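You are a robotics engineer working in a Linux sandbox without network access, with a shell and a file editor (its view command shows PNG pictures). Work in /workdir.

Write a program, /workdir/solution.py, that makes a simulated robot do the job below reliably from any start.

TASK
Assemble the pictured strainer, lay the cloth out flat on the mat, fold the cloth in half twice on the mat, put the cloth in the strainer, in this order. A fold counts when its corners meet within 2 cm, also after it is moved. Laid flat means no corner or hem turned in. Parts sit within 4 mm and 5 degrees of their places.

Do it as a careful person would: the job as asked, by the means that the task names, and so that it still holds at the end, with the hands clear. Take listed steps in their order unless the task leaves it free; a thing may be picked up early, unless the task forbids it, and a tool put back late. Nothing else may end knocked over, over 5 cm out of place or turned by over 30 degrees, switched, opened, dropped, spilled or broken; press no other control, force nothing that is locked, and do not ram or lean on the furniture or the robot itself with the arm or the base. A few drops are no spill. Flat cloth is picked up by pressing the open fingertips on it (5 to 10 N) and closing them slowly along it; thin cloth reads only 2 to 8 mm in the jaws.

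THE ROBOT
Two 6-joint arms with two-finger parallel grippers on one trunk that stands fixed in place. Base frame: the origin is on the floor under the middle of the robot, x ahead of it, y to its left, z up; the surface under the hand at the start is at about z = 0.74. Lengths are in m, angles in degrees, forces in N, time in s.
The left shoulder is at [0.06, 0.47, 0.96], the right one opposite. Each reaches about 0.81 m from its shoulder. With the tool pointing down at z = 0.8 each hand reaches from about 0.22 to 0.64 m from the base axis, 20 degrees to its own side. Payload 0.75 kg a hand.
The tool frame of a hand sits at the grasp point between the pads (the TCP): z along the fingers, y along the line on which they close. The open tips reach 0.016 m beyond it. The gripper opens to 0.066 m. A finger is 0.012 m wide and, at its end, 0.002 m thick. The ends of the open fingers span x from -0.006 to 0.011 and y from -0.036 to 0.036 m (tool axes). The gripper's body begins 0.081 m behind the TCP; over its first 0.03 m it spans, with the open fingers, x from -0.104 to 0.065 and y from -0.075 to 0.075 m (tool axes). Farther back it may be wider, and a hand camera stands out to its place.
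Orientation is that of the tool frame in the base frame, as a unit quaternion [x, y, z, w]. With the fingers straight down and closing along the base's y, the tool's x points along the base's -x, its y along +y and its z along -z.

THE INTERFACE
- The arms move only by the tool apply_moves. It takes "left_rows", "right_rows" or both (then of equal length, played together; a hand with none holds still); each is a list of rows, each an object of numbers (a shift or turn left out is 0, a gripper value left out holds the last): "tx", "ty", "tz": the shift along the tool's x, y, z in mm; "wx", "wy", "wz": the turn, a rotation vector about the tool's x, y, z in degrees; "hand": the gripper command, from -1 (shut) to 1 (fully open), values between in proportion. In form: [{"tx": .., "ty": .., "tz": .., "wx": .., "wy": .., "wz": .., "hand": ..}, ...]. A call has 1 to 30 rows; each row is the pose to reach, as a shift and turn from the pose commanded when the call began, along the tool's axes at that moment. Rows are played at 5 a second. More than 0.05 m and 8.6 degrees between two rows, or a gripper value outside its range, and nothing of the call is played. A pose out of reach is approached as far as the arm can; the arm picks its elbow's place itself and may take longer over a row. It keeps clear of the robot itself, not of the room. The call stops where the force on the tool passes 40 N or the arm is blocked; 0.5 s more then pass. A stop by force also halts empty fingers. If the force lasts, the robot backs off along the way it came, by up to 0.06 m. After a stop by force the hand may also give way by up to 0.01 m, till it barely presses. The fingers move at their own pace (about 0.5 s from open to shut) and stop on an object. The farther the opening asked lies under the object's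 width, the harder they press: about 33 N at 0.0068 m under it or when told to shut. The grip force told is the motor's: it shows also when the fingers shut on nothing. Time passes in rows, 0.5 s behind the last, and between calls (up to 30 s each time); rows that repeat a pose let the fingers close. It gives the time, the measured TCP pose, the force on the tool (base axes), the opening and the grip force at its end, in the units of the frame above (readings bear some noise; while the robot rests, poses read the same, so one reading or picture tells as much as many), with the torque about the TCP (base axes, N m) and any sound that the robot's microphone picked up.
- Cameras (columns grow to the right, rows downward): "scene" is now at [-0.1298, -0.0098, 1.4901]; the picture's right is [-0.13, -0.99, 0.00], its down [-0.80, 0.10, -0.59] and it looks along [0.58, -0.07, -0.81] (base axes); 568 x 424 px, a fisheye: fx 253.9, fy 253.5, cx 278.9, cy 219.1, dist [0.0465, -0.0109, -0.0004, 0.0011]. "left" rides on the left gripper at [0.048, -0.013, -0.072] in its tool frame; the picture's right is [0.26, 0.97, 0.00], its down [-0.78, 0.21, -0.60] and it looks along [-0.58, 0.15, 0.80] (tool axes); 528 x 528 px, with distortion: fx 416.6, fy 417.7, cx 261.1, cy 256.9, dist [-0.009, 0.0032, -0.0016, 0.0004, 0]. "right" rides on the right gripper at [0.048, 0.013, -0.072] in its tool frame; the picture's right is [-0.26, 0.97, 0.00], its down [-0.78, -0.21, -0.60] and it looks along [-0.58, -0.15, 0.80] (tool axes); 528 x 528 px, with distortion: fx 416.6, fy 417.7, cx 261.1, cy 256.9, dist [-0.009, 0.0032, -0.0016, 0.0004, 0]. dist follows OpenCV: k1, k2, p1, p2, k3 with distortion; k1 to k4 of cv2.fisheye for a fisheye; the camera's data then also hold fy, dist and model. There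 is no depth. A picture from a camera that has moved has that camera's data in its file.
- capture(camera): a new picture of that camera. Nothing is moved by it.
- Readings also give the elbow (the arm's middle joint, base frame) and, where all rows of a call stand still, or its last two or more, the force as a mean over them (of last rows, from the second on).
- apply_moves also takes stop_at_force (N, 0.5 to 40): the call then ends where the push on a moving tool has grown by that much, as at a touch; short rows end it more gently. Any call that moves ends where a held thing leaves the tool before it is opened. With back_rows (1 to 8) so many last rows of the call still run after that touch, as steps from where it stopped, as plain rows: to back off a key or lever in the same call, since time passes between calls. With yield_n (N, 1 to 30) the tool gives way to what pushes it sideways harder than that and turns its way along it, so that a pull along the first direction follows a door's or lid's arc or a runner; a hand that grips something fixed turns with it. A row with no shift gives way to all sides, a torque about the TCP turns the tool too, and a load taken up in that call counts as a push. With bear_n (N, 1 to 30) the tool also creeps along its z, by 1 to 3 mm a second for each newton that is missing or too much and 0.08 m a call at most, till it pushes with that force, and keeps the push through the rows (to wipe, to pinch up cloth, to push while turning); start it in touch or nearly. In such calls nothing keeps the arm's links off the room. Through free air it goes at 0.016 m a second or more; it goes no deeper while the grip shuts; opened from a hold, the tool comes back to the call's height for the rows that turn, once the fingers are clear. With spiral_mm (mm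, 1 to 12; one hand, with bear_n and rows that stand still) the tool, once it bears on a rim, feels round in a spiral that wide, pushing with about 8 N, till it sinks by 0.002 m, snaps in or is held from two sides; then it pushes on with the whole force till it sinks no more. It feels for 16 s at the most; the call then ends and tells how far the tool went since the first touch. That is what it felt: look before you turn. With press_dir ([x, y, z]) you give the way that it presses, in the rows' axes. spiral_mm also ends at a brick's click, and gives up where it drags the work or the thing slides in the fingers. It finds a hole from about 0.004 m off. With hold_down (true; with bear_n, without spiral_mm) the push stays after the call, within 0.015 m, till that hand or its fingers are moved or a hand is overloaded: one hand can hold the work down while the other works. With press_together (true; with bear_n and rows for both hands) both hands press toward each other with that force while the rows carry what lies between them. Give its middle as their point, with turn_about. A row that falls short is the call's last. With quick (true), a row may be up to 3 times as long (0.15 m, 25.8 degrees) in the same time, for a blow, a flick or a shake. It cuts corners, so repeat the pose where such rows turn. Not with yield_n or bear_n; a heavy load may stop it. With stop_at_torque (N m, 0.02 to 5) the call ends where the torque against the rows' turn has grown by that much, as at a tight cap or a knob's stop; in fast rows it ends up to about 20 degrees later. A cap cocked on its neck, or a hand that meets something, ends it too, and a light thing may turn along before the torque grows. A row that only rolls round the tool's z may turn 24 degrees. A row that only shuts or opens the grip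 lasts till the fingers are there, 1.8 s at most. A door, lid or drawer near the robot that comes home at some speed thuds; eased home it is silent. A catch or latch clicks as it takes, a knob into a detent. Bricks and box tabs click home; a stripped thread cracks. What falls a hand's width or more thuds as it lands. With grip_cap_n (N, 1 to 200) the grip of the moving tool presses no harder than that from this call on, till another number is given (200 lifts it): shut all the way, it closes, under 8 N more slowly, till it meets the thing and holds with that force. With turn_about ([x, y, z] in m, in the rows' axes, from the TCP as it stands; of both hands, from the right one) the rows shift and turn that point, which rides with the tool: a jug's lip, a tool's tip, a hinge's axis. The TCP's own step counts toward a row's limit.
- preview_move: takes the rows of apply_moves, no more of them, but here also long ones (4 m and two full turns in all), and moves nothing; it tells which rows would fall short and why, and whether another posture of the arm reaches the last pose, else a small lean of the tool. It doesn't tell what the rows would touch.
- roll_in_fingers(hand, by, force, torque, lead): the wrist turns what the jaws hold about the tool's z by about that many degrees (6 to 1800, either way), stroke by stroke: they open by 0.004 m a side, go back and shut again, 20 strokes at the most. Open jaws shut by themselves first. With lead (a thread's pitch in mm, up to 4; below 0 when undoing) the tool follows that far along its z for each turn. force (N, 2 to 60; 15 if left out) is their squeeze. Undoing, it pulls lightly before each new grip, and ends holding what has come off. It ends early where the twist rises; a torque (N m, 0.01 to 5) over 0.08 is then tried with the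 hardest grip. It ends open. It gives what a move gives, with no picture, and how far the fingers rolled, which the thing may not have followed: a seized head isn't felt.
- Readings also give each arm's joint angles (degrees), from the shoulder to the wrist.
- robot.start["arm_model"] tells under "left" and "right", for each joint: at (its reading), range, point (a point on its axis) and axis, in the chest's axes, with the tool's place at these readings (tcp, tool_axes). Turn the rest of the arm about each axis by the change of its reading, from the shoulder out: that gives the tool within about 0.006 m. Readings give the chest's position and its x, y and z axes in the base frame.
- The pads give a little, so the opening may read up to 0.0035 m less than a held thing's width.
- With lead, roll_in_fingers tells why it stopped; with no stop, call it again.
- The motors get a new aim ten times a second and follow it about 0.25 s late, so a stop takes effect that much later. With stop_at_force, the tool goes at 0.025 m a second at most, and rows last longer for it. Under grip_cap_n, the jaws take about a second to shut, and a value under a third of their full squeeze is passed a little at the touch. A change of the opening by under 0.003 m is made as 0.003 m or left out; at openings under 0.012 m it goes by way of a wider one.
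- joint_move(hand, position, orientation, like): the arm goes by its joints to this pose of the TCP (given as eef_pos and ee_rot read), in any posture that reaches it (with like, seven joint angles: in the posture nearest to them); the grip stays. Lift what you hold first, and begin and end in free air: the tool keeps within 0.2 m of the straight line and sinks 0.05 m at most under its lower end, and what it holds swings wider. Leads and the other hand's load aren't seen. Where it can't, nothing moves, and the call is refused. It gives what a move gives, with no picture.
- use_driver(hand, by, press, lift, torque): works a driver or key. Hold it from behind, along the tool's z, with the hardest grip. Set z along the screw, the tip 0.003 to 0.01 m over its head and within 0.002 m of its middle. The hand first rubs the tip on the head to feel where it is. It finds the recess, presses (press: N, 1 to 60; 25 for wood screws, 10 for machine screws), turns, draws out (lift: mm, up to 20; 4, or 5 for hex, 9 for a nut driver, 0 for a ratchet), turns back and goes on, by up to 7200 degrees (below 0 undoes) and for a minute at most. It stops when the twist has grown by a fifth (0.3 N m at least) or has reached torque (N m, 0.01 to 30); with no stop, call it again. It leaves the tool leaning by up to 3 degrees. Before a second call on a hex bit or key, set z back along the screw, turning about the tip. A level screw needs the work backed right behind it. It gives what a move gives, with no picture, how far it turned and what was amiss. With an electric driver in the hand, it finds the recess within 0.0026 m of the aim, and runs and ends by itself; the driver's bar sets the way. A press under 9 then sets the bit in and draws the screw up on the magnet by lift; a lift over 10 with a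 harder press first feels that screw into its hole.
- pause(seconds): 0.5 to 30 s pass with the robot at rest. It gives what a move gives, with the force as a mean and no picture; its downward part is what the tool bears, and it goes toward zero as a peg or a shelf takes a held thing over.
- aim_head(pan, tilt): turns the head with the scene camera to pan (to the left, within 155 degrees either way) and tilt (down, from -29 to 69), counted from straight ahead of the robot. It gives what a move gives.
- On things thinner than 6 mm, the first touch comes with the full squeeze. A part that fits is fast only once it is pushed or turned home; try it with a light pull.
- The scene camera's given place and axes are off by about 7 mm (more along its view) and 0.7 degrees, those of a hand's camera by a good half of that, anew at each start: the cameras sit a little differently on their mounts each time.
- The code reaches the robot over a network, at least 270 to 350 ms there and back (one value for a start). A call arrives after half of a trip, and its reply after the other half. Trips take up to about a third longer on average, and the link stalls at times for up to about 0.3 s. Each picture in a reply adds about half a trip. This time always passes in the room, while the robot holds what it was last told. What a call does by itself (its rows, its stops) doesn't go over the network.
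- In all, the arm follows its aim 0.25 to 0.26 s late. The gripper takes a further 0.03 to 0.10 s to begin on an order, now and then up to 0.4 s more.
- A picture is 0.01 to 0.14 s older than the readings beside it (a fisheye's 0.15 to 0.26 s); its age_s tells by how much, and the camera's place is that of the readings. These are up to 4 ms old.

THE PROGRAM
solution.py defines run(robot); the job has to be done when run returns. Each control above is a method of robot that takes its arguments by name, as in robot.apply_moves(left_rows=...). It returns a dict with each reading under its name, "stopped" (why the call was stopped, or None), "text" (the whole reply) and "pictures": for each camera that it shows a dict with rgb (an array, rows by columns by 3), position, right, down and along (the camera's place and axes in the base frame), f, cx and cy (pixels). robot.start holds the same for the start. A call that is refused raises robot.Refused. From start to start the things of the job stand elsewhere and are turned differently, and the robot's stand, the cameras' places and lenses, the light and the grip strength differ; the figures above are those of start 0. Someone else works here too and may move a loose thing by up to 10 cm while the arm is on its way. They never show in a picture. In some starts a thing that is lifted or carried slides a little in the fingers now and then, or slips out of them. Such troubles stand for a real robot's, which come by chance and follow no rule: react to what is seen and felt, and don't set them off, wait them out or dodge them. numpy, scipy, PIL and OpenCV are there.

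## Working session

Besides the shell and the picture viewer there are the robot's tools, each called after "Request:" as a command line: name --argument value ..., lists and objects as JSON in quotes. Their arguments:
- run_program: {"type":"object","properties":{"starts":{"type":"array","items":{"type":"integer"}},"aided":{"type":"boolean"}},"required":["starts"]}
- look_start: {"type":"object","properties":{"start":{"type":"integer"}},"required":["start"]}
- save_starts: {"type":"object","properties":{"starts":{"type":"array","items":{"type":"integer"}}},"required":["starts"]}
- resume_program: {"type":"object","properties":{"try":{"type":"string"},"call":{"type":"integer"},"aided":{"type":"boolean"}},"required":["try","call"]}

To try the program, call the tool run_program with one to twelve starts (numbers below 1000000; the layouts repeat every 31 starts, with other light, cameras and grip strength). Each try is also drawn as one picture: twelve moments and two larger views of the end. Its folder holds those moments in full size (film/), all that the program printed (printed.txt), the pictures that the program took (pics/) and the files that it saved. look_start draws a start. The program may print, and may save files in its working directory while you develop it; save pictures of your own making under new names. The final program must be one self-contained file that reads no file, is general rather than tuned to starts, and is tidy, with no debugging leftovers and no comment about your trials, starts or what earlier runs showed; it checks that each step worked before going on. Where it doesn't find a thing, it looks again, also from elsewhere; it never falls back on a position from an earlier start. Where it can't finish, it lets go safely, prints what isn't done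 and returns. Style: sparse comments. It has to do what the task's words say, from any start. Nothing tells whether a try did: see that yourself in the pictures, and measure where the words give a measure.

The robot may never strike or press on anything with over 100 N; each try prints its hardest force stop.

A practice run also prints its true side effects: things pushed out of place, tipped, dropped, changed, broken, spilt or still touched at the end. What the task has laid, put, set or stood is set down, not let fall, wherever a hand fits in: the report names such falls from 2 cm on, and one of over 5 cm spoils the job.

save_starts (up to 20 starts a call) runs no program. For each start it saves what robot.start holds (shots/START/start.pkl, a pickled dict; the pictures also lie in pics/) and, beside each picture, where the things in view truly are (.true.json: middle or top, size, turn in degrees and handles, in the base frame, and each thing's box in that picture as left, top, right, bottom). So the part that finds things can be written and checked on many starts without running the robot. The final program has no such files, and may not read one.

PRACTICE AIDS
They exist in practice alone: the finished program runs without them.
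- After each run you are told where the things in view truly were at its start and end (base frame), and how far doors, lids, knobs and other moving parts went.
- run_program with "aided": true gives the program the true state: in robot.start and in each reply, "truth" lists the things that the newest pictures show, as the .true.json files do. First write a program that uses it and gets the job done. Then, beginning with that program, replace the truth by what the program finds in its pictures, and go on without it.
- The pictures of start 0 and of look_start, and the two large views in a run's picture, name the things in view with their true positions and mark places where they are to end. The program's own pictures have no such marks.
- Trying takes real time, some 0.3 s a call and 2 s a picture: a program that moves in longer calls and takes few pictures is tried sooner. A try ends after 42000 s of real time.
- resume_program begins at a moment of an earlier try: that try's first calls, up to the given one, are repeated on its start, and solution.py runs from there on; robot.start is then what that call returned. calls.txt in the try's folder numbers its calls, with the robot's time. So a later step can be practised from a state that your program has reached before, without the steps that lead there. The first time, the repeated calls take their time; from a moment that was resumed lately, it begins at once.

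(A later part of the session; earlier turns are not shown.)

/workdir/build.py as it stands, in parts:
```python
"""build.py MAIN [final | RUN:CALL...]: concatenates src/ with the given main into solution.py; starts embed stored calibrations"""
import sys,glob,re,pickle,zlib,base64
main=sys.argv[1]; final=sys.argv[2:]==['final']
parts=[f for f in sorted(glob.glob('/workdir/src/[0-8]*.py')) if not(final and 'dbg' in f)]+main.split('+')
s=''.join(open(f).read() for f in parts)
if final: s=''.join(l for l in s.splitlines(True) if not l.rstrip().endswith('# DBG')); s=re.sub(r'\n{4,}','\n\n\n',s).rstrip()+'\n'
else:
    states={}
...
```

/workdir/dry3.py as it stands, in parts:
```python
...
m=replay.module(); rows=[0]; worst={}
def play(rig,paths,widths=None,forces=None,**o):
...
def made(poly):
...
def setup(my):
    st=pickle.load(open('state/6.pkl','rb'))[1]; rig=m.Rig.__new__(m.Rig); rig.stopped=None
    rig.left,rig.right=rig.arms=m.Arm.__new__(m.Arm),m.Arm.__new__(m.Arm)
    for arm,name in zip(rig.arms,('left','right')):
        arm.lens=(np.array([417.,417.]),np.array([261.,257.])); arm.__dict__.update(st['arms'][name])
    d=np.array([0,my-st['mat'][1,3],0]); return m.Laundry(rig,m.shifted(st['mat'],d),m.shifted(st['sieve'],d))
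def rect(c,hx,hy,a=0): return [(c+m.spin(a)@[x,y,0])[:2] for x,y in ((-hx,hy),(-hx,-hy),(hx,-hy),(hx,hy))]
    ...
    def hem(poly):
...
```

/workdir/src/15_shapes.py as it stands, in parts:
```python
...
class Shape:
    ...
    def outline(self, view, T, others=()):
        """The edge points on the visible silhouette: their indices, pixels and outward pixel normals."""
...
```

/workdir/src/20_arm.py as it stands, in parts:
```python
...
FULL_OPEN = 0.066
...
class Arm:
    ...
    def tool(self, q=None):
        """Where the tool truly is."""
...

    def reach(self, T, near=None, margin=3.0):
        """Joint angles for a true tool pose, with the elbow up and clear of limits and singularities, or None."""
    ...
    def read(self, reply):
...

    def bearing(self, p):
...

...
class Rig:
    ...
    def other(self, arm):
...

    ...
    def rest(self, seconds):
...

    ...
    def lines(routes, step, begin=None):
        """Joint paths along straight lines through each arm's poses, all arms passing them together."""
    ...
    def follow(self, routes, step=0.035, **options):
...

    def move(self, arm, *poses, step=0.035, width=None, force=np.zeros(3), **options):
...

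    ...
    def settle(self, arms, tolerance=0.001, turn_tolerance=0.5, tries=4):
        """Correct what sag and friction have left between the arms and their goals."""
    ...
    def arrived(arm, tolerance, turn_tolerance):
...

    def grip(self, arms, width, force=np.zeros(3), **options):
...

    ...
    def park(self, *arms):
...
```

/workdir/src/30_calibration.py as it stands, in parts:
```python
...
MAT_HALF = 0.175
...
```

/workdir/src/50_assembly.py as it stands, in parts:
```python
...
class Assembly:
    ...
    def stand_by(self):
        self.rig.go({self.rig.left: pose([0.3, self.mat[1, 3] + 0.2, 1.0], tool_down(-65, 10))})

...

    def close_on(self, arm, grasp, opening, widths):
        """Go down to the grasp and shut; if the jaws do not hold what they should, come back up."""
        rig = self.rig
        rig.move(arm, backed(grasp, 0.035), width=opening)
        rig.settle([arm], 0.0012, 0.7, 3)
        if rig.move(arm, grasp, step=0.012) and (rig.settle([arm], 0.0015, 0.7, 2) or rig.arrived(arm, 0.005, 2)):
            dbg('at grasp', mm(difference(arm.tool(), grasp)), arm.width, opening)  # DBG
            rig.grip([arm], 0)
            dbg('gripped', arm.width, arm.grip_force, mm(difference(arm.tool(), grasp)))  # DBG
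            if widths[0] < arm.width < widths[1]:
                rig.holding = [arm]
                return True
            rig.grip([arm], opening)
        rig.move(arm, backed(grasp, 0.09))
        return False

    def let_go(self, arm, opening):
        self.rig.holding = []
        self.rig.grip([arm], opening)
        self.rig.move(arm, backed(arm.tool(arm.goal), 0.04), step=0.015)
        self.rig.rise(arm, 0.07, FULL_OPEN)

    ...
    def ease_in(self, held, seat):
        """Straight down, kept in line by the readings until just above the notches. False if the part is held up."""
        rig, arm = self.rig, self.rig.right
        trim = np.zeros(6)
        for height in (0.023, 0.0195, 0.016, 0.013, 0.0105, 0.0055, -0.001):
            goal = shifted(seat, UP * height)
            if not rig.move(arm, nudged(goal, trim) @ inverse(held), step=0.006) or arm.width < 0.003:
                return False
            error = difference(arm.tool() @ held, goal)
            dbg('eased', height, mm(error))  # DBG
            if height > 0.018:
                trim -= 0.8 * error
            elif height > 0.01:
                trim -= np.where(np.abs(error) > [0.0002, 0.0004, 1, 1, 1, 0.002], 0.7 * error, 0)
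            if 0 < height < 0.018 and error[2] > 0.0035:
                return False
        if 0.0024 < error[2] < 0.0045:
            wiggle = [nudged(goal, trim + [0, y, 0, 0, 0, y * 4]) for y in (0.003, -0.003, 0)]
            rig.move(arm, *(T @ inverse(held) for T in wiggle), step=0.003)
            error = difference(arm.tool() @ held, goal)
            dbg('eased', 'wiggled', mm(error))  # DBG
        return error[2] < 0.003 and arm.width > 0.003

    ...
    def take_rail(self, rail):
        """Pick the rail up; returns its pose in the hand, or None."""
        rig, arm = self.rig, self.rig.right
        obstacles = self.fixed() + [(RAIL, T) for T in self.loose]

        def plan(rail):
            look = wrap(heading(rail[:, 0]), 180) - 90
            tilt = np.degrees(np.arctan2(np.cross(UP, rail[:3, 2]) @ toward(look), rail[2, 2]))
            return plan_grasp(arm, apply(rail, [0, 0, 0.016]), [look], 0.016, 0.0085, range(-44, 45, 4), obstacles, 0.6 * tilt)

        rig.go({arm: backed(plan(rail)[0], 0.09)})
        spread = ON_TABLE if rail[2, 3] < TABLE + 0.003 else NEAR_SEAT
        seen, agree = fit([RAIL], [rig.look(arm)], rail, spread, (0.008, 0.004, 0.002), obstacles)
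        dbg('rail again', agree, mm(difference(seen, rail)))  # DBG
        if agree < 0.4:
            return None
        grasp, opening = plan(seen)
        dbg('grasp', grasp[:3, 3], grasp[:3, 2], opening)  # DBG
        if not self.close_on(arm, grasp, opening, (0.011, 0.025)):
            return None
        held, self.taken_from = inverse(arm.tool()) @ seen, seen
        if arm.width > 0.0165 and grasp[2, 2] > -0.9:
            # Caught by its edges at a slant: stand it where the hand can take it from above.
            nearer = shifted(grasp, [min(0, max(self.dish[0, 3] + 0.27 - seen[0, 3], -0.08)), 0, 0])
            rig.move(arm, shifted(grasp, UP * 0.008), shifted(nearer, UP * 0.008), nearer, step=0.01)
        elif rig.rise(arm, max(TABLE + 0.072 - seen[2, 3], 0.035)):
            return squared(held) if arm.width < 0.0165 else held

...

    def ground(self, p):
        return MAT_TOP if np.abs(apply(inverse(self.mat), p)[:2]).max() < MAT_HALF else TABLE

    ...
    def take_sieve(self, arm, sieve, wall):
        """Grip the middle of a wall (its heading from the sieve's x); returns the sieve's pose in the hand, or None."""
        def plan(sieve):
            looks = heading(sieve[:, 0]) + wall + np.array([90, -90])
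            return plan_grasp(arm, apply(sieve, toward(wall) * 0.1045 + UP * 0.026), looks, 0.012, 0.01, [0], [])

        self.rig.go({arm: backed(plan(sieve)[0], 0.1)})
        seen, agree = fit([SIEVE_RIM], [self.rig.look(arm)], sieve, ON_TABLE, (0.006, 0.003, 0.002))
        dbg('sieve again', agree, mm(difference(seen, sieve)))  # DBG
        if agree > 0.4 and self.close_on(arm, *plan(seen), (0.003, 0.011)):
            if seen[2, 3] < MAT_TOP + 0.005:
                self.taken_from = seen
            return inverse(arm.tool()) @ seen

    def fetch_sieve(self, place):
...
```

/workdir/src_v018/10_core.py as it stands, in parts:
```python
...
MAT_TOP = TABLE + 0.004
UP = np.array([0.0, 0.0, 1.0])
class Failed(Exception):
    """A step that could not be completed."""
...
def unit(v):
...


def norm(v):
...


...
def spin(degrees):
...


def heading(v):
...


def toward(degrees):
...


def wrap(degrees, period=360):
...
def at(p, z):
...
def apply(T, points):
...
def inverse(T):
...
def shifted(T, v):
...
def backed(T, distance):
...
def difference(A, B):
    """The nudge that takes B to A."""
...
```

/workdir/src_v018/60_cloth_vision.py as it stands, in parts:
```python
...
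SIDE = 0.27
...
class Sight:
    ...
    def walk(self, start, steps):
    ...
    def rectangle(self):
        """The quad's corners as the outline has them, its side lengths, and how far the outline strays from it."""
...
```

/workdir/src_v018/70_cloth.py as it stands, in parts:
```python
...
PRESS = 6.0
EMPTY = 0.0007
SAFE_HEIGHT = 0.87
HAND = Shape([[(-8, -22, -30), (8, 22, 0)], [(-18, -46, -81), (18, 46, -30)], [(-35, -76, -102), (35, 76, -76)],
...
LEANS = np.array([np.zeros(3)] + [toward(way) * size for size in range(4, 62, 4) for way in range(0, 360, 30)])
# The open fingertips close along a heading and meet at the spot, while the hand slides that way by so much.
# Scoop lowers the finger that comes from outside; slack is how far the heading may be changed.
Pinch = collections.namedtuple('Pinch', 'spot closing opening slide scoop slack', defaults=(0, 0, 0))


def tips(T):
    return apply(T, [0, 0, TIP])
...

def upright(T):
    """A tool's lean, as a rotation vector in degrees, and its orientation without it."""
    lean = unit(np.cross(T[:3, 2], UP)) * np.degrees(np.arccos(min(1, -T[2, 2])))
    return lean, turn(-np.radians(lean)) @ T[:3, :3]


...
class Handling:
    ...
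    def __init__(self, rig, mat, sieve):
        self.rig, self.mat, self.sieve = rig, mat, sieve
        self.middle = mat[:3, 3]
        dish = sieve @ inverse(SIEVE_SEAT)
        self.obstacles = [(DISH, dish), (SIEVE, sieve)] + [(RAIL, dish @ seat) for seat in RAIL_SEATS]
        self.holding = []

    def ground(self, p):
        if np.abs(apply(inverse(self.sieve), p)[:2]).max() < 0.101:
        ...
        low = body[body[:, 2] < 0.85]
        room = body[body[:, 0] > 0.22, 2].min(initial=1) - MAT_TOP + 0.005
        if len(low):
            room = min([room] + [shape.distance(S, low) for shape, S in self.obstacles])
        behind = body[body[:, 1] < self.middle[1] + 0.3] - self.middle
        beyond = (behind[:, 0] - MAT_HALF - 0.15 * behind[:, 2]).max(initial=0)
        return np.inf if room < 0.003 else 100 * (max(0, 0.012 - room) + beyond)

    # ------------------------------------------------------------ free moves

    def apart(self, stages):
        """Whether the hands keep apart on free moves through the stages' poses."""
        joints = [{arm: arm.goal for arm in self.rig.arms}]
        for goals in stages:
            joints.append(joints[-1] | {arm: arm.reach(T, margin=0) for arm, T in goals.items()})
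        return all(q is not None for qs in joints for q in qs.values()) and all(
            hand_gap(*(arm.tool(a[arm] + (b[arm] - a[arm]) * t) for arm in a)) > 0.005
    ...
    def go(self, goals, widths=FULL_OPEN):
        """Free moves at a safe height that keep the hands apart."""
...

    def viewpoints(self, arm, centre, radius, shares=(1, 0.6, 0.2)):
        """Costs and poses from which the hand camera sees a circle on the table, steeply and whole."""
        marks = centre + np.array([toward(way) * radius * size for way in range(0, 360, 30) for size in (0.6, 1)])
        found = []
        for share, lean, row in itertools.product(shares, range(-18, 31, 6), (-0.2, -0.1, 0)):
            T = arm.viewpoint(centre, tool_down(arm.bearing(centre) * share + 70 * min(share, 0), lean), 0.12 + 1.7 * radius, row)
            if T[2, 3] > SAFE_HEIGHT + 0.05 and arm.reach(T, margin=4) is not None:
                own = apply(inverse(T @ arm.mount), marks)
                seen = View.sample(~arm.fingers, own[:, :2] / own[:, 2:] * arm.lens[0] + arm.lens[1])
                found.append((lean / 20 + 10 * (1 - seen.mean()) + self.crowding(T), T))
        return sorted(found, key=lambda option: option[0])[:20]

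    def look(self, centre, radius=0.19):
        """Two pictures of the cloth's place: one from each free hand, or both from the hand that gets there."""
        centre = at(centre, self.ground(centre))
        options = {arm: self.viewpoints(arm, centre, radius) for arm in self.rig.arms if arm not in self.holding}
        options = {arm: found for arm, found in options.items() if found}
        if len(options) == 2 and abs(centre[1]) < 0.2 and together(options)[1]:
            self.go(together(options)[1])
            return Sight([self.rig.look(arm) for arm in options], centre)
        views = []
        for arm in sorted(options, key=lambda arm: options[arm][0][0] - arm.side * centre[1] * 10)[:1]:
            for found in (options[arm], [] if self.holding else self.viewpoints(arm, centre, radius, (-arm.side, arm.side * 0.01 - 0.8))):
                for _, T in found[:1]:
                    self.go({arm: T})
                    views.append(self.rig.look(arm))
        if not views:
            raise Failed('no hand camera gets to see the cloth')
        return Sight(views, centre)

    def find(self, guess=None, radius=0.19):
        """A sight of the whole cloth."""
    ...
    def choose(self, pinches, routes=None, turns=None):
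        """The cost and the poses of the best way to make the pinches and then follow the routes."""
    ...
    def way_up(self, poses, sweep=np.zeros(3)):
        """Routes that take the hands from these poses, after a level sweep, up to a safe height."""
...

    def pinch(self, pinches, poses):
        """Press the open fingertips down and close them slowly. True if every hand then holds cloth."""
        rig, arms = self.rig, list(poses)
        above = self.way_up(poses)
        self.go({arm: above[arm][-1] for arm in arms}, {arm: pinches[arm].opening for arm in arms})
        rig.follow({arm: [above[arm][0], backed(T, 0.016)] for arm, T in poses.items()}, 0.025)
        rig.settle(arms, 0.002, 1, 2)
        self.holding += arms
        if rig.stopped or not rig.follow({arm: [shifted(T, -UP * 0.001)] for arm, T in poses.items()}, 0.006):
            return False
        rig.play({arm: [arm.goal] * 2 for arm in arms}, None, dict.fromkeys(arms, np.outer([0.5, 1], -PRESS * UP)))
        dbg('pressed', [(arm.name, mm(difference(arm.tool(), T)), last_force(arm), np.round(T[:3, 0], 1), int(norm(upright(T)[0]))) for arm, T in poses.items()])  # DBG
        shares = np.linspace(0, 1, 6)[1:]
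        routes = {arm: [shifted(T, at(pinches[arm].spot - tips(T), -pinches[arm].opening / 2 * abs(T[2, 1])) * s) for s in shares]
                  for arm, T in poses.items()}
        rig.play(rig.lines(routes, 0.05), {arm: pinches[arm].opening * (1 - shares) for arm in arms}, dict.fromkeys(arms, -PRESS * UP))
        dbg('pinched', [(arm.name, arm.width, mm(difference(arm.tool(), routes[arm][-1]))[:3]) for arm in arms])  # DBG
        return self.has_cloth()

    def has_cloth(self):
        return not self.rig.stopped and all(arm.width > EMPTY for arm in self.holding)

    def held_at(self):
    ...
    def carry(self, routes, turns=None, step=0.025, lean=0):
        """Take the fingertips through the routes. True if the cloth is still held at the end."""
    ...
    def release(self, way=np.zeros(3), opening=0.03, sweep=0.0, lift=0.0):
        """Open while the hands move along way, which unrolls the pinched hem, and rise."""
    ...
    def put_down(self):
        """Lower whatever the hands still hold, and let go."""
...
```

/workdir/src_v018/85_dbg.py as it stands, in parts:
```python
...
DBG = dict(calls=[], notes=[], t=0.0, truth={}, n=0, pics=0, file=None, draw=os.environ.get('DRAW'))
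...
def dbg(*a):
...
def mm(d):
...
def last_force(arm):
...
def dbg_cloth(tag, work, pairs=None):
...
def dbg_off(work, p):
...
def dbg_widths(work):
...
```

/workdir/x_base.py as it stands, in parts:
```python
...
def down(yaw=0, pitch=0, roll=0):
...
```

```bash
cd /workdir && python3 - <<'E'
a=open('src/50_assembly.py').read()
i=a.index("    def close_on"); j=a.index("    def let_go")
a=a[:i]+'''    def close_on(self, arm, part, grasp, opening, widths):
        """Go down to the grasp and shut; returns the part's pose in the hand, or comes back up without it."""
        rig = self.rig
        rig.move(arm, backed(grasp, 0.035), width=opening)
        rig.settle([arm], 0.0012, 0.7, 3)
        if rig.move(arm, grasp, step=0.012) and (rig.settle([arm], 0.0015, 0.7, 2) or rig.arrived(arm, 0.005, 2)):
            dbg('at grasp', mm(difference(arm.tool(), grasp)), arm.width, opening)  # DBG
            rig.grip([arm], 0)
            dbg('gripped', arm.width, arm.grip_force, mm(difference(arm.tool(), grasp)))  # DBG
            if widths[0] < arm.width < widths[1]:
                rig.holding = [arm]
                if part[2, 3] < MAT_TOP + 0.005:
                    self.taken_from = part
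                return inverse(arm.tool()) @ part
            rig.grip([arm], opening)
        rig.move(arm, backed(grasp, 0.09))

'''+a[j:]
a=a.replace('''        if not self.close_on(arm, grasp, opening, (0.011, 0.025)):
            return None
        held, self.taken_from = inverse(arm.tool()) @ seen, seen
''','''        held = self.close_on(arm, seen, grasp, opening, (0.011, 0.025))
        if held is None:
            return None
''')
a=a.replace('''        if agree > 0.4 and self.close_on(arm, *plan(seen), (0.003, 0.011)):
            if seen[2, 3] < MAT_TOP + 0.005:
                self.taken_from = seen
            return inverse(arm.tool()) @ seen
''','''        return self.close_on(arm, seen, *plan(seen), (0.003, 0.011)) if agree > 0.4 else None
''')
a=a.replace("(0.023, 0.0195, 0.016, 0.013, 0.0105, 0.0055, -0.001)","(0.023, 0.0195, 0.016, 0.013, 0.0105, 0.005, 0.0015, -0.001)")
a=a.replace("if 0 < height < 0.018 and error[2] > 0.0035:","if 0 < height < 0.018 and error[2] > 0.003:")
open('src/50_assembly.py','w').write(a)

c=open('src/70_cloth.py').read()
i=c.index("SAFE_HEIGHT = 0.87"); j=c.index("LEANS =")
c=c[:i]+"FIRM = 0.0014\n"+c[j:]
i=c.index("# The open fingertips close along"); j=c.index("def upright")
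c=c[:i]+'''# The open fingertips close along a heading and meet at the spot, while the hand slides that way by so much.
# Slack is how far the heading may be changed; another try is made so much farther along it.
Pinch = collections.namedtuple('Pinch', 'spot closing opening slide scoop slack creep press', defaults=(0, 0, 0, 0, PRESS))


'''+c[j:]
i=c.index("    # ------------------------------------------------------------ free moves"); j=c.index("    def viewpoints")
c=c[:i]+"    # ------------------------------------------------------------ looking\n\n"+c[j:]
c=c.replace("        self.holding = []\n\n    def ground","\n    def ground")
c=c.replace("self.go(","self.rig.go(").replace("self.holding","self.rig.holding")
i=c.index("    def pinch(self"); j=c.index("    def has_cloth")
c=c[:i]+'''    def pinch(self, pinches, poses, least=FIRM, tries=3):
        """Come down on the cloth and pinch it; a hand that gets too little tries again, wider. True if every hand holds some."""
        rig, arms = self.rig, list(poses)
        if len(arms) + len(rig.holding) == 1:
            rig.park(rig.other(arms[0]))
        above = self.way_up(poses)
        rig.go({arm: above[arm][-1] for arm in arms}, {arm: pinches[arm].opening for arm in arms})
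        rig.follow({arm: [above[arm][0], backed(T, 0.016)] for arm, T in poses.items()}, 0.025)
        rig.holding += arms
        for left in reversed(range(tries)):
            if rig.stopped or not self.gather(pinches, poses):
                return False
            arms = [arm for arm in arms if arm.width < least]
            if not arms or not left:
                break
            pinches = {arm: pinches[arm]._replace(spot=pinches[arm].spot + toward(pinches[arm].closing) * pinches[arm].creep,
                                                  opening=min(pinches[arm].opening + 0.012, FULL_OPEN)) for arm in arms}
            poses = {arm: shifted(poses[arm], toward(pinches[arm].closing) * pinches[arm].creep) for arm in arms}
            rig.follow({arm: [shifted(arm.tool(arm.goal), UP * 0.004)] for arm in arms}, widths=dict.fromkeys(arms, 0.02))
            rig.follow({arm: [backed(T, 0.016)] for arm, T in poses.items()}, 0.008, widths={arm: pinches[arm].opening for arm in arms})
        return self.has_cloth()

    def gather(self, pinches, poses):
        """Press the open fingertips down and close them slowly."""
        rig, arms = self.rig, list(poses)
        rig.settle(arms, 0.002, 1, 2)
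        if not rig.follow({arm: [shifted(T, -UP * 0.001)] for arm, T in poses.items()}, 0.006):
            return False
        rig.play({arm: [arm.goal] * 2 for arm in arms}, None, {arm: np.outer([0.5, 1], -pinches[arm].press * UP) for arm in arms})
        dbg('pressed', [(arm.name, mm(difference(arm.tool(), T)), last_force(arm), np.round(T[:3, 0], 1), int(norm(upright(T)[0]))) for arm, T in poses.items()])  # DBG
        shares = np.linspace(0, 1, 6)[1:]
        routes = {arm: [shifted(T, at(pinches[arm].spot - tips(T), -pinches[arm].opening / 2 * abs(T[2, 1])) * s) for s in shares]
                  for arm, T in poses.items()}
        done = rig.play(rig.lines(routes, 0.05), {arm: pinches[arm].opening * (1 - shares) for arm in arms},
                        {arm: -pinches[arm].press * UP for arm in arms})
        dbg('pinched', [(arm.name, arm.width, mm(difference(arm.tool(), routes[arm][-1]))[:3]) for arm in arms], [round(pinches[arm].opening * 1000) for arm in arms])  # DBG
        return done

'''+c[j:]
c=c.replace("        rig, arms = self.rig, self.rig.holding\n        self.rig.holding = []\n","        rig = self.rig\n        arms, rig.holding = rig.holding, []\n")
c=c.replace("self.rig.go({arm: above","rig.go({arm: above")
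open('src/70_cloth.py','w').write(c)
E
cat > src/75_steps.py <<'E'


# ---------------------------------------------------------------- spreading, folding and stowing the cloth

VARIANT = dict(hem=0, hem_release=0, way=180, opening=0.04, release=0, two=0, two_opening=0.05, two_press=10, two_release=0, stow=0)  # DBG
RELEASES = [dict(opening=0.05), dict(opening=0.024, sweep=0.035), dict(opening=0.016, sweep=0.028, lift=0.005), dict(opening=0.06, still=True)]  # DBG
# Where the fingertips meet, along the hem and inward from a corner (mm), the closing's angle from inward, opening and slide.
STYLES = [(14, 11, 0, 32, 0), (14, 16, 0, 40, 0), (16, 24, 0, 40, 0), (45, 9, 90, 40, 20)]


def landing(end, way, length, drag):
    """A way for the fingertips that lays hanging cloth down so that it trails behind them."""
    s = np.linspace(0, 1, 8)[:, None]
    return list(end - way * (length + drag) * (1 - s) + UP * length * (1 - 0.25 * s - 0.75 * s ** 2.5))


def part(routes, first, end=None):
    return {arm: route[first:end] for arm, route in routes.items()}


class Laundry(Handling):
    def __init__(self, rig, mat, sieve):
        super().__init__(rig, mat, sieve)
        # The flat cloth's place: on the mat, and as far as it allows in both arms' reach.
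        self.place = self.middle + [-0.02, np.clip(-0.4 * self.middle[1], -0.02, 0.01), 0]

    def on_mat(self, points, margin=0.0):
        return np.abs(apply(inverse(self.mat), points)[..., :2]).max() < MAT_HALF - margin

    def easy_turn(self, arm, point):
        """The turn about the vertical after which the wrist is in the middle of its range at point."""
        here = tips(arm.tool(arm.goal))
        yaw = heading(-upright(arm.tool(arm.goal))[1][:, 0])
        return arm.bearing(point) - arm.bearing(here) - wrap(yaw - arm.bearing(here))

    def lay(self, routes, way, style):
        """Follow the routes down to the mat and let go there."""
        if not self.carry(routes, step=0.018, lean=np.cross(-way, UP) * 30 * (style == 2)):
            return False
        dbg_cloth('laid', self, DBG.get('pairs')); dbg([(arm.name, int(norm(upright(arm.tool())[0])), mm(tips(arm.tool()) - routes[arm][-1])) for arm in routes], dbg_widths(self))  # DBG
        options = dict(RELEASES[style])
        self.release(way * (not options.pop('still', False)), **options)
        return True

    # ------------------------------------------------------------ spreading

    def hang_by_corner(self, sight, skip):
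        """Lift the cloth by a corner and draw it down leftward over the mat, so that the opposite corner trails."""
        rig = self.rig
        corners = sight.corners[skip:] + sight.corners[:skip]
        for arm, corner in itertools.product(rig.arms, corners):
            pinches = {arm: Pinch(corner.place + corner.inward * 0.015, heading(corner.inward) + 90, 0.042, slack=45)}
            cost, poses = self.choose(pinches)
            if cost < 8:
                break
        else:
            raise Failed('no corner of the cloth is in reach')
        dbg('CORNER', arm.name, corner.place, corner.doubt, 'off', dbg_off(self, corner.place), cost)  # DBG
        if not self.pinch(pinches, poses, tries=2):
            return False
        start, p = np.array([0.42, min(self.middle[1], -0.01), 1.13]), self.held_at()[arm]
        if arm is rig.right:
            start, end = start - [0.06, 0.08, 0.04], at([0.34, 0.13], MAT_TOP + 0.02)
        else:
            end = at(start + [0, 0.36, 0], MAT_TOP + 0.02)
        inward = unit(at(start - p, 0))
        rising = [p + inward * 0.03 + UP * 0.11, at(p + inward * 0.11, 1.09), start]
        if not self.carry({arm: rising}, {arm: np.array([0, 0.6, 1]) * self.easy_turn(arm, start)}):
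            return False
        rig.rest(1)
        return self.carry({arm: [start + [0, 0.02, -0.04], end]}, step=0.02) and arm is rig.left

    def open_out(self):
        """The right hand takes the hem near the trailing corner. Stretched and laid down, the cloth shows a whole hem."""
        rig, held = self.rig, self.held_at()[self.rig.left]
        sight = self.look(held - [0, 0.29, 0], 0.15)
        dbg_cloth('kite', self)  # DBG
        if not sight.found:
            return False
        tip = int(np.argmax(norm(sight.outline[:, :2] - held[:2])))
        walks = [sight.walk(tip, way * np.arange(160)) for way in (1, -1)]
        spot = min((walk[np.argmax(norm(walk - walk[0]) > 0.075)] for walk in walks), key=lambda p: p[0])
        inward = sight.inward(spot, 0.02)
        pinches = {rig.right: Pinch(spot + inward * 0.011, heading(inward), 0.032, slack=30, creep=0.006)}
        poses = self.choose(pinches)[1]
        dbg('tip', sight.outline[tip], 'off', dbg_off(self, sight.outline[tip]), norm(sight.outline[tip] - held), 'spot', spot)  # DBG
        if not poses or not self.pinch(pinches, poses, tries=2):
            return False
        points = self.held_at()
        width, y = norm(points[rig.left] - points[rig.right]), self.middle[1] + 0.055

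        def line(x, z, width):
            return {arm: np.array([x, y + arm.side * width / 2, z]) for arm in rig.arms}

        stages = [{arm: at(p - [0, arm.side * 0.02, 0], 0.83) for arm, p in points.items()}, line(0.35, 0.99, width - 0.04)]
        if not self.carry({arm: [stage[arm] for stage in stages] for arm in rig.arms}):
            return False
        if not self.carry({arm: [p] for arm, p in line(0.35, 0.99, width + 0.05).items()}, step=0.008):
            return False
        taut = tips(rig.left.tool())[1] - tips(rig.right.tool())[1]
        dbg('stretched', width, taut, dbg_widths(self))  # DBG
        stages = [line(0.33, 0.96, taut - 0.008), line(0.53, MAT_TOP + 0.014, taut - 0.008)]
        if not self.carry({arm: [stage[arm] for stage in stages] for arm in rig.arms}, step=0.02):
            return False
        self.release()
        return True

    def hem_job(self, sight, a, b):
        """Pinches at the corners a (left hand) and b, and the way from there to hanging over the mat's far side."""
        rig, along = self.rig, unit(b.place - a.place)
        inward = np.cross(UP, along)
        inward *= np.sign(inward @ (sight.points.mean(0) - a.place))
        inset, depth, angle, opening, slide = np.array(STYLES[VARIANT['hem']]) / [1000, 1000, 1, 1000, 1000]
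        pinches = {arm: Pinch(corner.place + along * arm.side * inset + inward * depth, heading(along * arm.side if angle else inward),
                              opening, slide, slack=45, creep=0.006) for arm, corner in zip(rig.arms, (a, b))}
        width = min(max(norm(b.place - a.place), 0.262), 0.272) - 2 * inset + 0.003
        middle, swing = (a.place + b.place) / 2 + inward * depth, wrap(-90 - heading(along))
        gathered = depth + opening / 2 * (angle == 0)
        path = landing(self.place + [gathered - SIDE / 2, 0, 0.008], toward(180), SIDE - gathered, 0.015)
        lifts = [middle + inward * 0.01 + UP * 0.04, at(middle + inward * 0.04, 0.87), at(middle * 0.6 + path[0] * 0.4, 0.96),
                 at(middle * 0.3 + path[0] * 0.7, 1.02), path[0] + UP * 0.035]
        shares = [0, 0, 0.4, 0.8, 1] + [1] * len(path)
        widths = width - np.array([0.006, 0.02, 0.02, 0.01, 0] + [0] * len(path))
        routes = {arm: [p - spin(swing * s) @ along * arm.side * w / 2 for p, s, w in zip(lifts + path, shares, widths)] for arm in rig.arms}
        turns = dict.fromkeys(rig.arms, swing * np.array(shares))
        cost, poses = self.choose(pinches, routes, turns)
        return cost + abs(swing) / 60 + 2 * ((spin(swing) @ inward)[0] < 0), pinches, poses, routes, turns

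    def lay_by_hem(self, sight, hems):
        """Lift the cloth by two neighbouring corners and lay it on the mat toward the robot."""
        best = np.inf,
        for doubt, a, b in hems:
            for pair in ((a, b), (b, a)):
                if doubt < best[0] and pair[0].place[1] > pair[1].place[1] - 0.08:
                    job = self.hem_job(sight, *pair)
                    dbg('hem', doubt, job[0], [dbg_off(self, c.place) for c in pair], [c.place[:2] for c in pair])  # DBG
                    best = min(best, (doubt + job[0] / 2,) + job[1:], key=lambda b: b[0])
        if best[0] == np.inf:
            raise Failed('no hem of the cloth is in reach')
        _, pinches, poses, routes, turns = best
        if not (self.pinch(pinches, poses) and self.carry(part(routes, 0, 1)) and self.carry(part(routes, 1, 5), part(turns, 1, 5))):
            return False
        self.rig.rest(0.8)
        dbg_cloth('curtain', self); dbg(dbg_widths(self))  # DBG
        return self.lay(part(routes, 5), toward(180), VARIANT['hem_release'])

    def lies_flat(self, sight):
        if sight.area < 0.93:
            return False
        corners, sides, stray = sight.rectangle()
        dbg('flat?', sight.area, mm(sides[:3]), mm(sides[3:]), stray, [dbg_off(self, p) for p in corners], corners.mean(0) - self.place, heading(corners[3] + corners[2] - corners[0] - corners[1]))  # DBG
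        return sides.min() > 0.256 and stray < 0.012 and self.on_mat(corners, -0.008)

    def spread(self, sight=None):
        """Lay the cloth flat on the mat; returns the sight of it."""
        hem_tries = misses = 0
        for _ in range(14):
            sight = sight or self.find()
            DBG['pairs'] = None; dbg_cloth('STATE', self); dbg_time()  # DBG
            if self.lies_flat(sight):
                return sight
            hems = [hem for hem in sight.hems() if hem[0] < 13]
            by_hem = hems and sight.area > 0.42 and hem_tries < (4 if sight.area > 0.7 else 2)
            try:
                if by_hem:
                    hem_tries += 1
                    DBG['hems'] += 1; k = DBG['hems']; VARIANT.update(hem=k % 4, hem_release=(k + k // 4) % 3); dbg('HEM', VARIANT['hem'], VARIANT['hem_release'])  # DBG
                    done = self.lay_by_hem(sight, hems[:3])
                else:
                    hem_tries = 0
                    done = self.hang_by_corner(sight, misses % 3) and self.open_out()
                    misses = 0 if done else misses + 1
            except Failed as trouble:
                dbg('TROUBLE', trouble)  # DBG
                hem_tries, done = 4 if by_hem else 0, False
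            dbg('STEP', 'hem' if by_hem else 'corner', done, dbg_widths(self))  # DBG
            if self.rig.holding:
                self.put_down()
            sight = self.find(self.place + [0, 0.03 * (not by_hem), 0] if done else sight.middle)
        raise Failed('the cloth could not be laid flat')

    # ------------------------------------------------------------ folding

    def hang_job(self, pinches, length, place, way, swing, height):
        """Cost, poses, routes and turns for lifting cloth that then hangs by length, and laying it along way round place."""
        middle = np.mean([pinch.spot for pinch in pinches.values()], 0)
        path = landing(place + way * (length - SIDE / 4) + UP * height, way, length - height / 2, 0.04)
        lifts = [middle + UP * 0.04, middle + UP * (length + 0.02), path[0] + UP * 0.015]
        shares = np.array([0, 0] + [1] * (len(path) + 1))
        routes = {arm: [p + spin(swing * s) @ (pinch.spot - middle) for p, s in zip(lifts + path, shares)] for arm, pinch in pinches.items()}
        turns = dict.fromkeys(pinches, swing * shares)
        cost, poses = self.choose(pinches, routes, turns)
        return cost + abs(swing) / 90, pinches, poses, routes, turns, way

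    def fold_jobs(self, ends, insets, place, way, **pinch):
        """The ways of lifting the cloth along the line between the ends, so that both halves hang, and laying it down."""
        along = unit(ends[1] - ends[0])
        spots = [ends[0] + along * insets[0], ends[1] - along * insets[1]][:1 + (insets[1] > 0)]
        for arms in itertools.permutations(self.rig.arms, len(spots)):
            if len(spots) == 1 or (spots[0] - spots[1])[1] * arms[0].side > -0.04:
                pinches = {arm: Pinch(spot, heading(along) + 90, **pinch) for arm, spot in zip(arms, spots)}
                swing = wrap(heading(way) + 90 - heading(along), 180)
                for swing in [swing] + [swing - 180 * np.sign(swing)] * bool(abs(swing) > 60):
                    offset = spin(swing) @ (np.mean(spots, 0) - np.mean(ends, 0))
                    yield self.hang_job(pinches, SIDE / 2 - pinch['opening'] / 2, place + offset, way, swing, 0.009)

    def fold(self, jobs, release, least=FIRM):
        cost, pinches, poses, routes, turns, way = min(jobs, key=lambda job: job[0], default=[np.inf] * 6)
        if cost == np.inf:
            raise Failed('the hands do not reach across the cloth')
        dbg('fold plan', cost, [(arm.name, p.spot[:2], int(turns[arm][-1])) for arm, p in pinches.items()], heading(way))  # DBG
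        crease = np.mean([p.spot for p in pinches.values()], 0); DBG['pairs'] = dbg_pairs(self, crease, list(pinches.values())[0].closing)  # DBG
        if not self.pinch(pinches, poses, least):
            return False
        dbg_cloth('gathered', self, DBG['pairs']); [self.rig.look(arm) for arm in pinches]  # DBG
        if not self.carry(part(routes, 0, 2), step=0.018):
            return False
        if not self.carry(part(routes, 2, 3), part(turns, 2, 3), step=0.018):
            return False
        self.rig.rest(0.8)
        dbg_cloth('lifted', self, DBG['pairs']); dbg(dbg_widths(self), [tips(arm.tool()) for arm in pinches]); self.rig.look()  # DBG
        return self.lay(part(routes, 3), way, release)

    def strip_place(self, way):
        y = self.middle[1]
        if way % 180 == 0:
            return at([0.375, y - 0.025 if y > 0.075 or y < -0.025 else y + 0.025 if y < 0.025 else y - 0.015], MAT_TOP)
        if way % 90 == 0:
            return at([0.43, 0.05 if y > -0.025 else -0.05], MAT_TOP)
        return at([0.435, y + np.clip(-y, -0.02, 0.02)], MAT_TOP)

    def fold_once(self, sight):
        quad = sight.rectangle()[0]
        middles = (quad + np.roll(quad, -1, 0)) / 2
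        way = VARIANT['way']
        self.folded = self.strip_place(way)
        self.way = toward(way)
        return self.fold(self.fold_jobs(middles[[3, 1]], (0.025, 0.025), self.folded, self.way, opening=VARIANT['opening']), VARIANT['release'])

    def fold_again(self, sight):
        quad = sight.quad()
        middles = sorted((quad + np.roll(quad, -1, 0)) / 2, key=lambda p: norm(p - quad.mean(0)))[:2]
        ends = sorted(middles, key=lambda p: p @ self.way)
        self.folded = at([0.38, np.clip(-0.02, self.middle[1] - 0.09, self.middle[1] + 0.09)], MAT_TOP)
        insets = [(0.018, 0.018), (0.045, 0), (0.0675, 0)][VARIANT['two']]
        options = dict(opening=VARIANT['two_opening'], press=VARIANT['two_press'])
        ways = [toward(heading(ends[1] - ends[0]) + side) for side in (90, -90)]
        way = min(ways, key=lambda way: way @ [0.7, 1, 0])
        self.way = way
        return self.fold(self.fold_jobs(ends, insets, self.folded, way, **options), VARIANT['two_release'], 0.0032)
E
cat > dry4.py <<'E'
"""dry4.py: costs of the fold geometries"""
from dry3 import *
for my in (-0.05,0,0.05,0.1):
  for way in (180,0,90,-90,135,-135):
    w=setup(my); p=w.place; t=time.time()
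    s=made(rect(p,.135,.135,2)); quad=s.rectangle()[0]; mid=(quad+np.roll(quad,-1,0))/2
    place=w.strip_place(way)
    j1=[round(j[0],1) for j in w.fold_jobs(mid[[3,1]],(.025,.025),place,m.toward(way),opening=.04)]
    ends=[place-m.toward(way)*.069,place+m.toward(way)*.069]
    ways=[m.toward(way+k) for k in(90,-90)]; w2=min(ways,key=lambda v:v@[.7,1,0]); f=m.at([0.38,np.clip(-0.02,my-.09,my+.09)],m.MAT_TOP)
    j2=[[round(j[0],1) for j in w.fold_jobs(ends,ins,f,w2,opening=.05)] for ins in((.018,.018),(.0675,0))]
    print(my,way,'fold1',j1,'fold2',j2,int(m.heading(w2)),'%.0fs'%(time.time()-t),flush=True)
E
sed -i 's/rig.stopped=None$/rig.stopped=None; rig.holding=[]/' dry3.py; python3 build.py exp/e2.py && python3 dry4.py 2>&1 | sed 's/np.float64//g'
```

```text
-0.05 180 fold1 [(1.6)] fold2 [[(inf), (7.6)], [(2.4), (1.1)]] -90 5s
-0.05 0 fold1 [(1.4)] fold2 [[(7.0), (inf)], [(2.4), (1.1)]] -90 5s
-0.05 90 fold1 [(4.5), (inf)] fold2 [[(5.6)], [(2.1), (0.6)]] 180 11s
-0.05 -90 fold1 [(5.1), (inf)] fold2 [[(5.6)], [(2.0), (0.6)]] -180 13s
-0.05 135 fold1 [(4.9)] fold2 [[(6.1)], [(1.0), (1.6)]] -135 5s
-0.05 -135 fold1 [(3.4)] fold2 [[(inf)], [(inf), (0.0)]] -45 1s
0 180 fold1 [(1.5)] fold2 [[(5.6), (inf)], [(0.6), (1.1)]] -90 3s
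0 0 fold1 [(1.5)] fold2 [[(inf), (5.6)], [(0.6), (1.1)]] -90 3s
0 90 fold1 [(inf), (5.3)] fold2 [[(5.6)], [(1.2), (1.7)]] 180 13s
0 -90 fold1 [(inf), (4.6)] fold2 [[(5.6)], [(1.1), (1.7)]] -180 9s
0 135 fold1 [(4.1)] fold2 [[(inf)], [(0.4), (inf)]] -135 1s
0 -135 fold1 [(3.9)] fold2 [[(inf)], [(inf), (0.3)]] -45 1s
0.05 180 fold1 [(1.5)] fold2 [[(5.6), (inf)], [(0.6), (1.3)]] -90 3s
0.05 0 fold1 [(1.5)] fold2 [[(inf), (5.6)], [(0.6), (1.1)]] -90 3s
0.05 90 fold1 [(inf), (5.3)] fold2 [[(5.8)], [(1.2), (1.7)]] 180 13s
0.05 -90 fold1 [(inf), (4.6)] fold2 [[(5.8)], [(1.1), (1.7)]] -180 9s
0.05 135 fold1 [(3.6)] fold2 [[(inf)], [(0.1), (inf)]] -135 1s
0.05 -135 fold1 [(4.8)] fold2 [[(5.9)], [(0.9), (1.0)]] -45 5s
0.1 180 fold1 [(1.6)] fold2 [[(5.9), (inf)], [(0.5), (3.0)]] -90 4s
0.1 0 fold1 [(1.5)] fold2 [[(inf), (5.9)], [(0.4), (2.9)]] -90 3s
0.1 90 fold1 [(inf), (5.2)] fold2 [[(5.8)], [(0.8), (2.0)]] 180 12s
0.1 -90 fold1 [(inf), (4.5)] fold2 [[(5.8)], [(0.8), (2.0)]] -180 9s
0.1 135 fold1 [(2.8)] fold2 [[(inf)], [(0.0), (inf)]] -135 1s
0.1 -135 fold1 [(6.4)] fold2 [[(6.5)], [(0.8), (2.1)]] -45 6s
```

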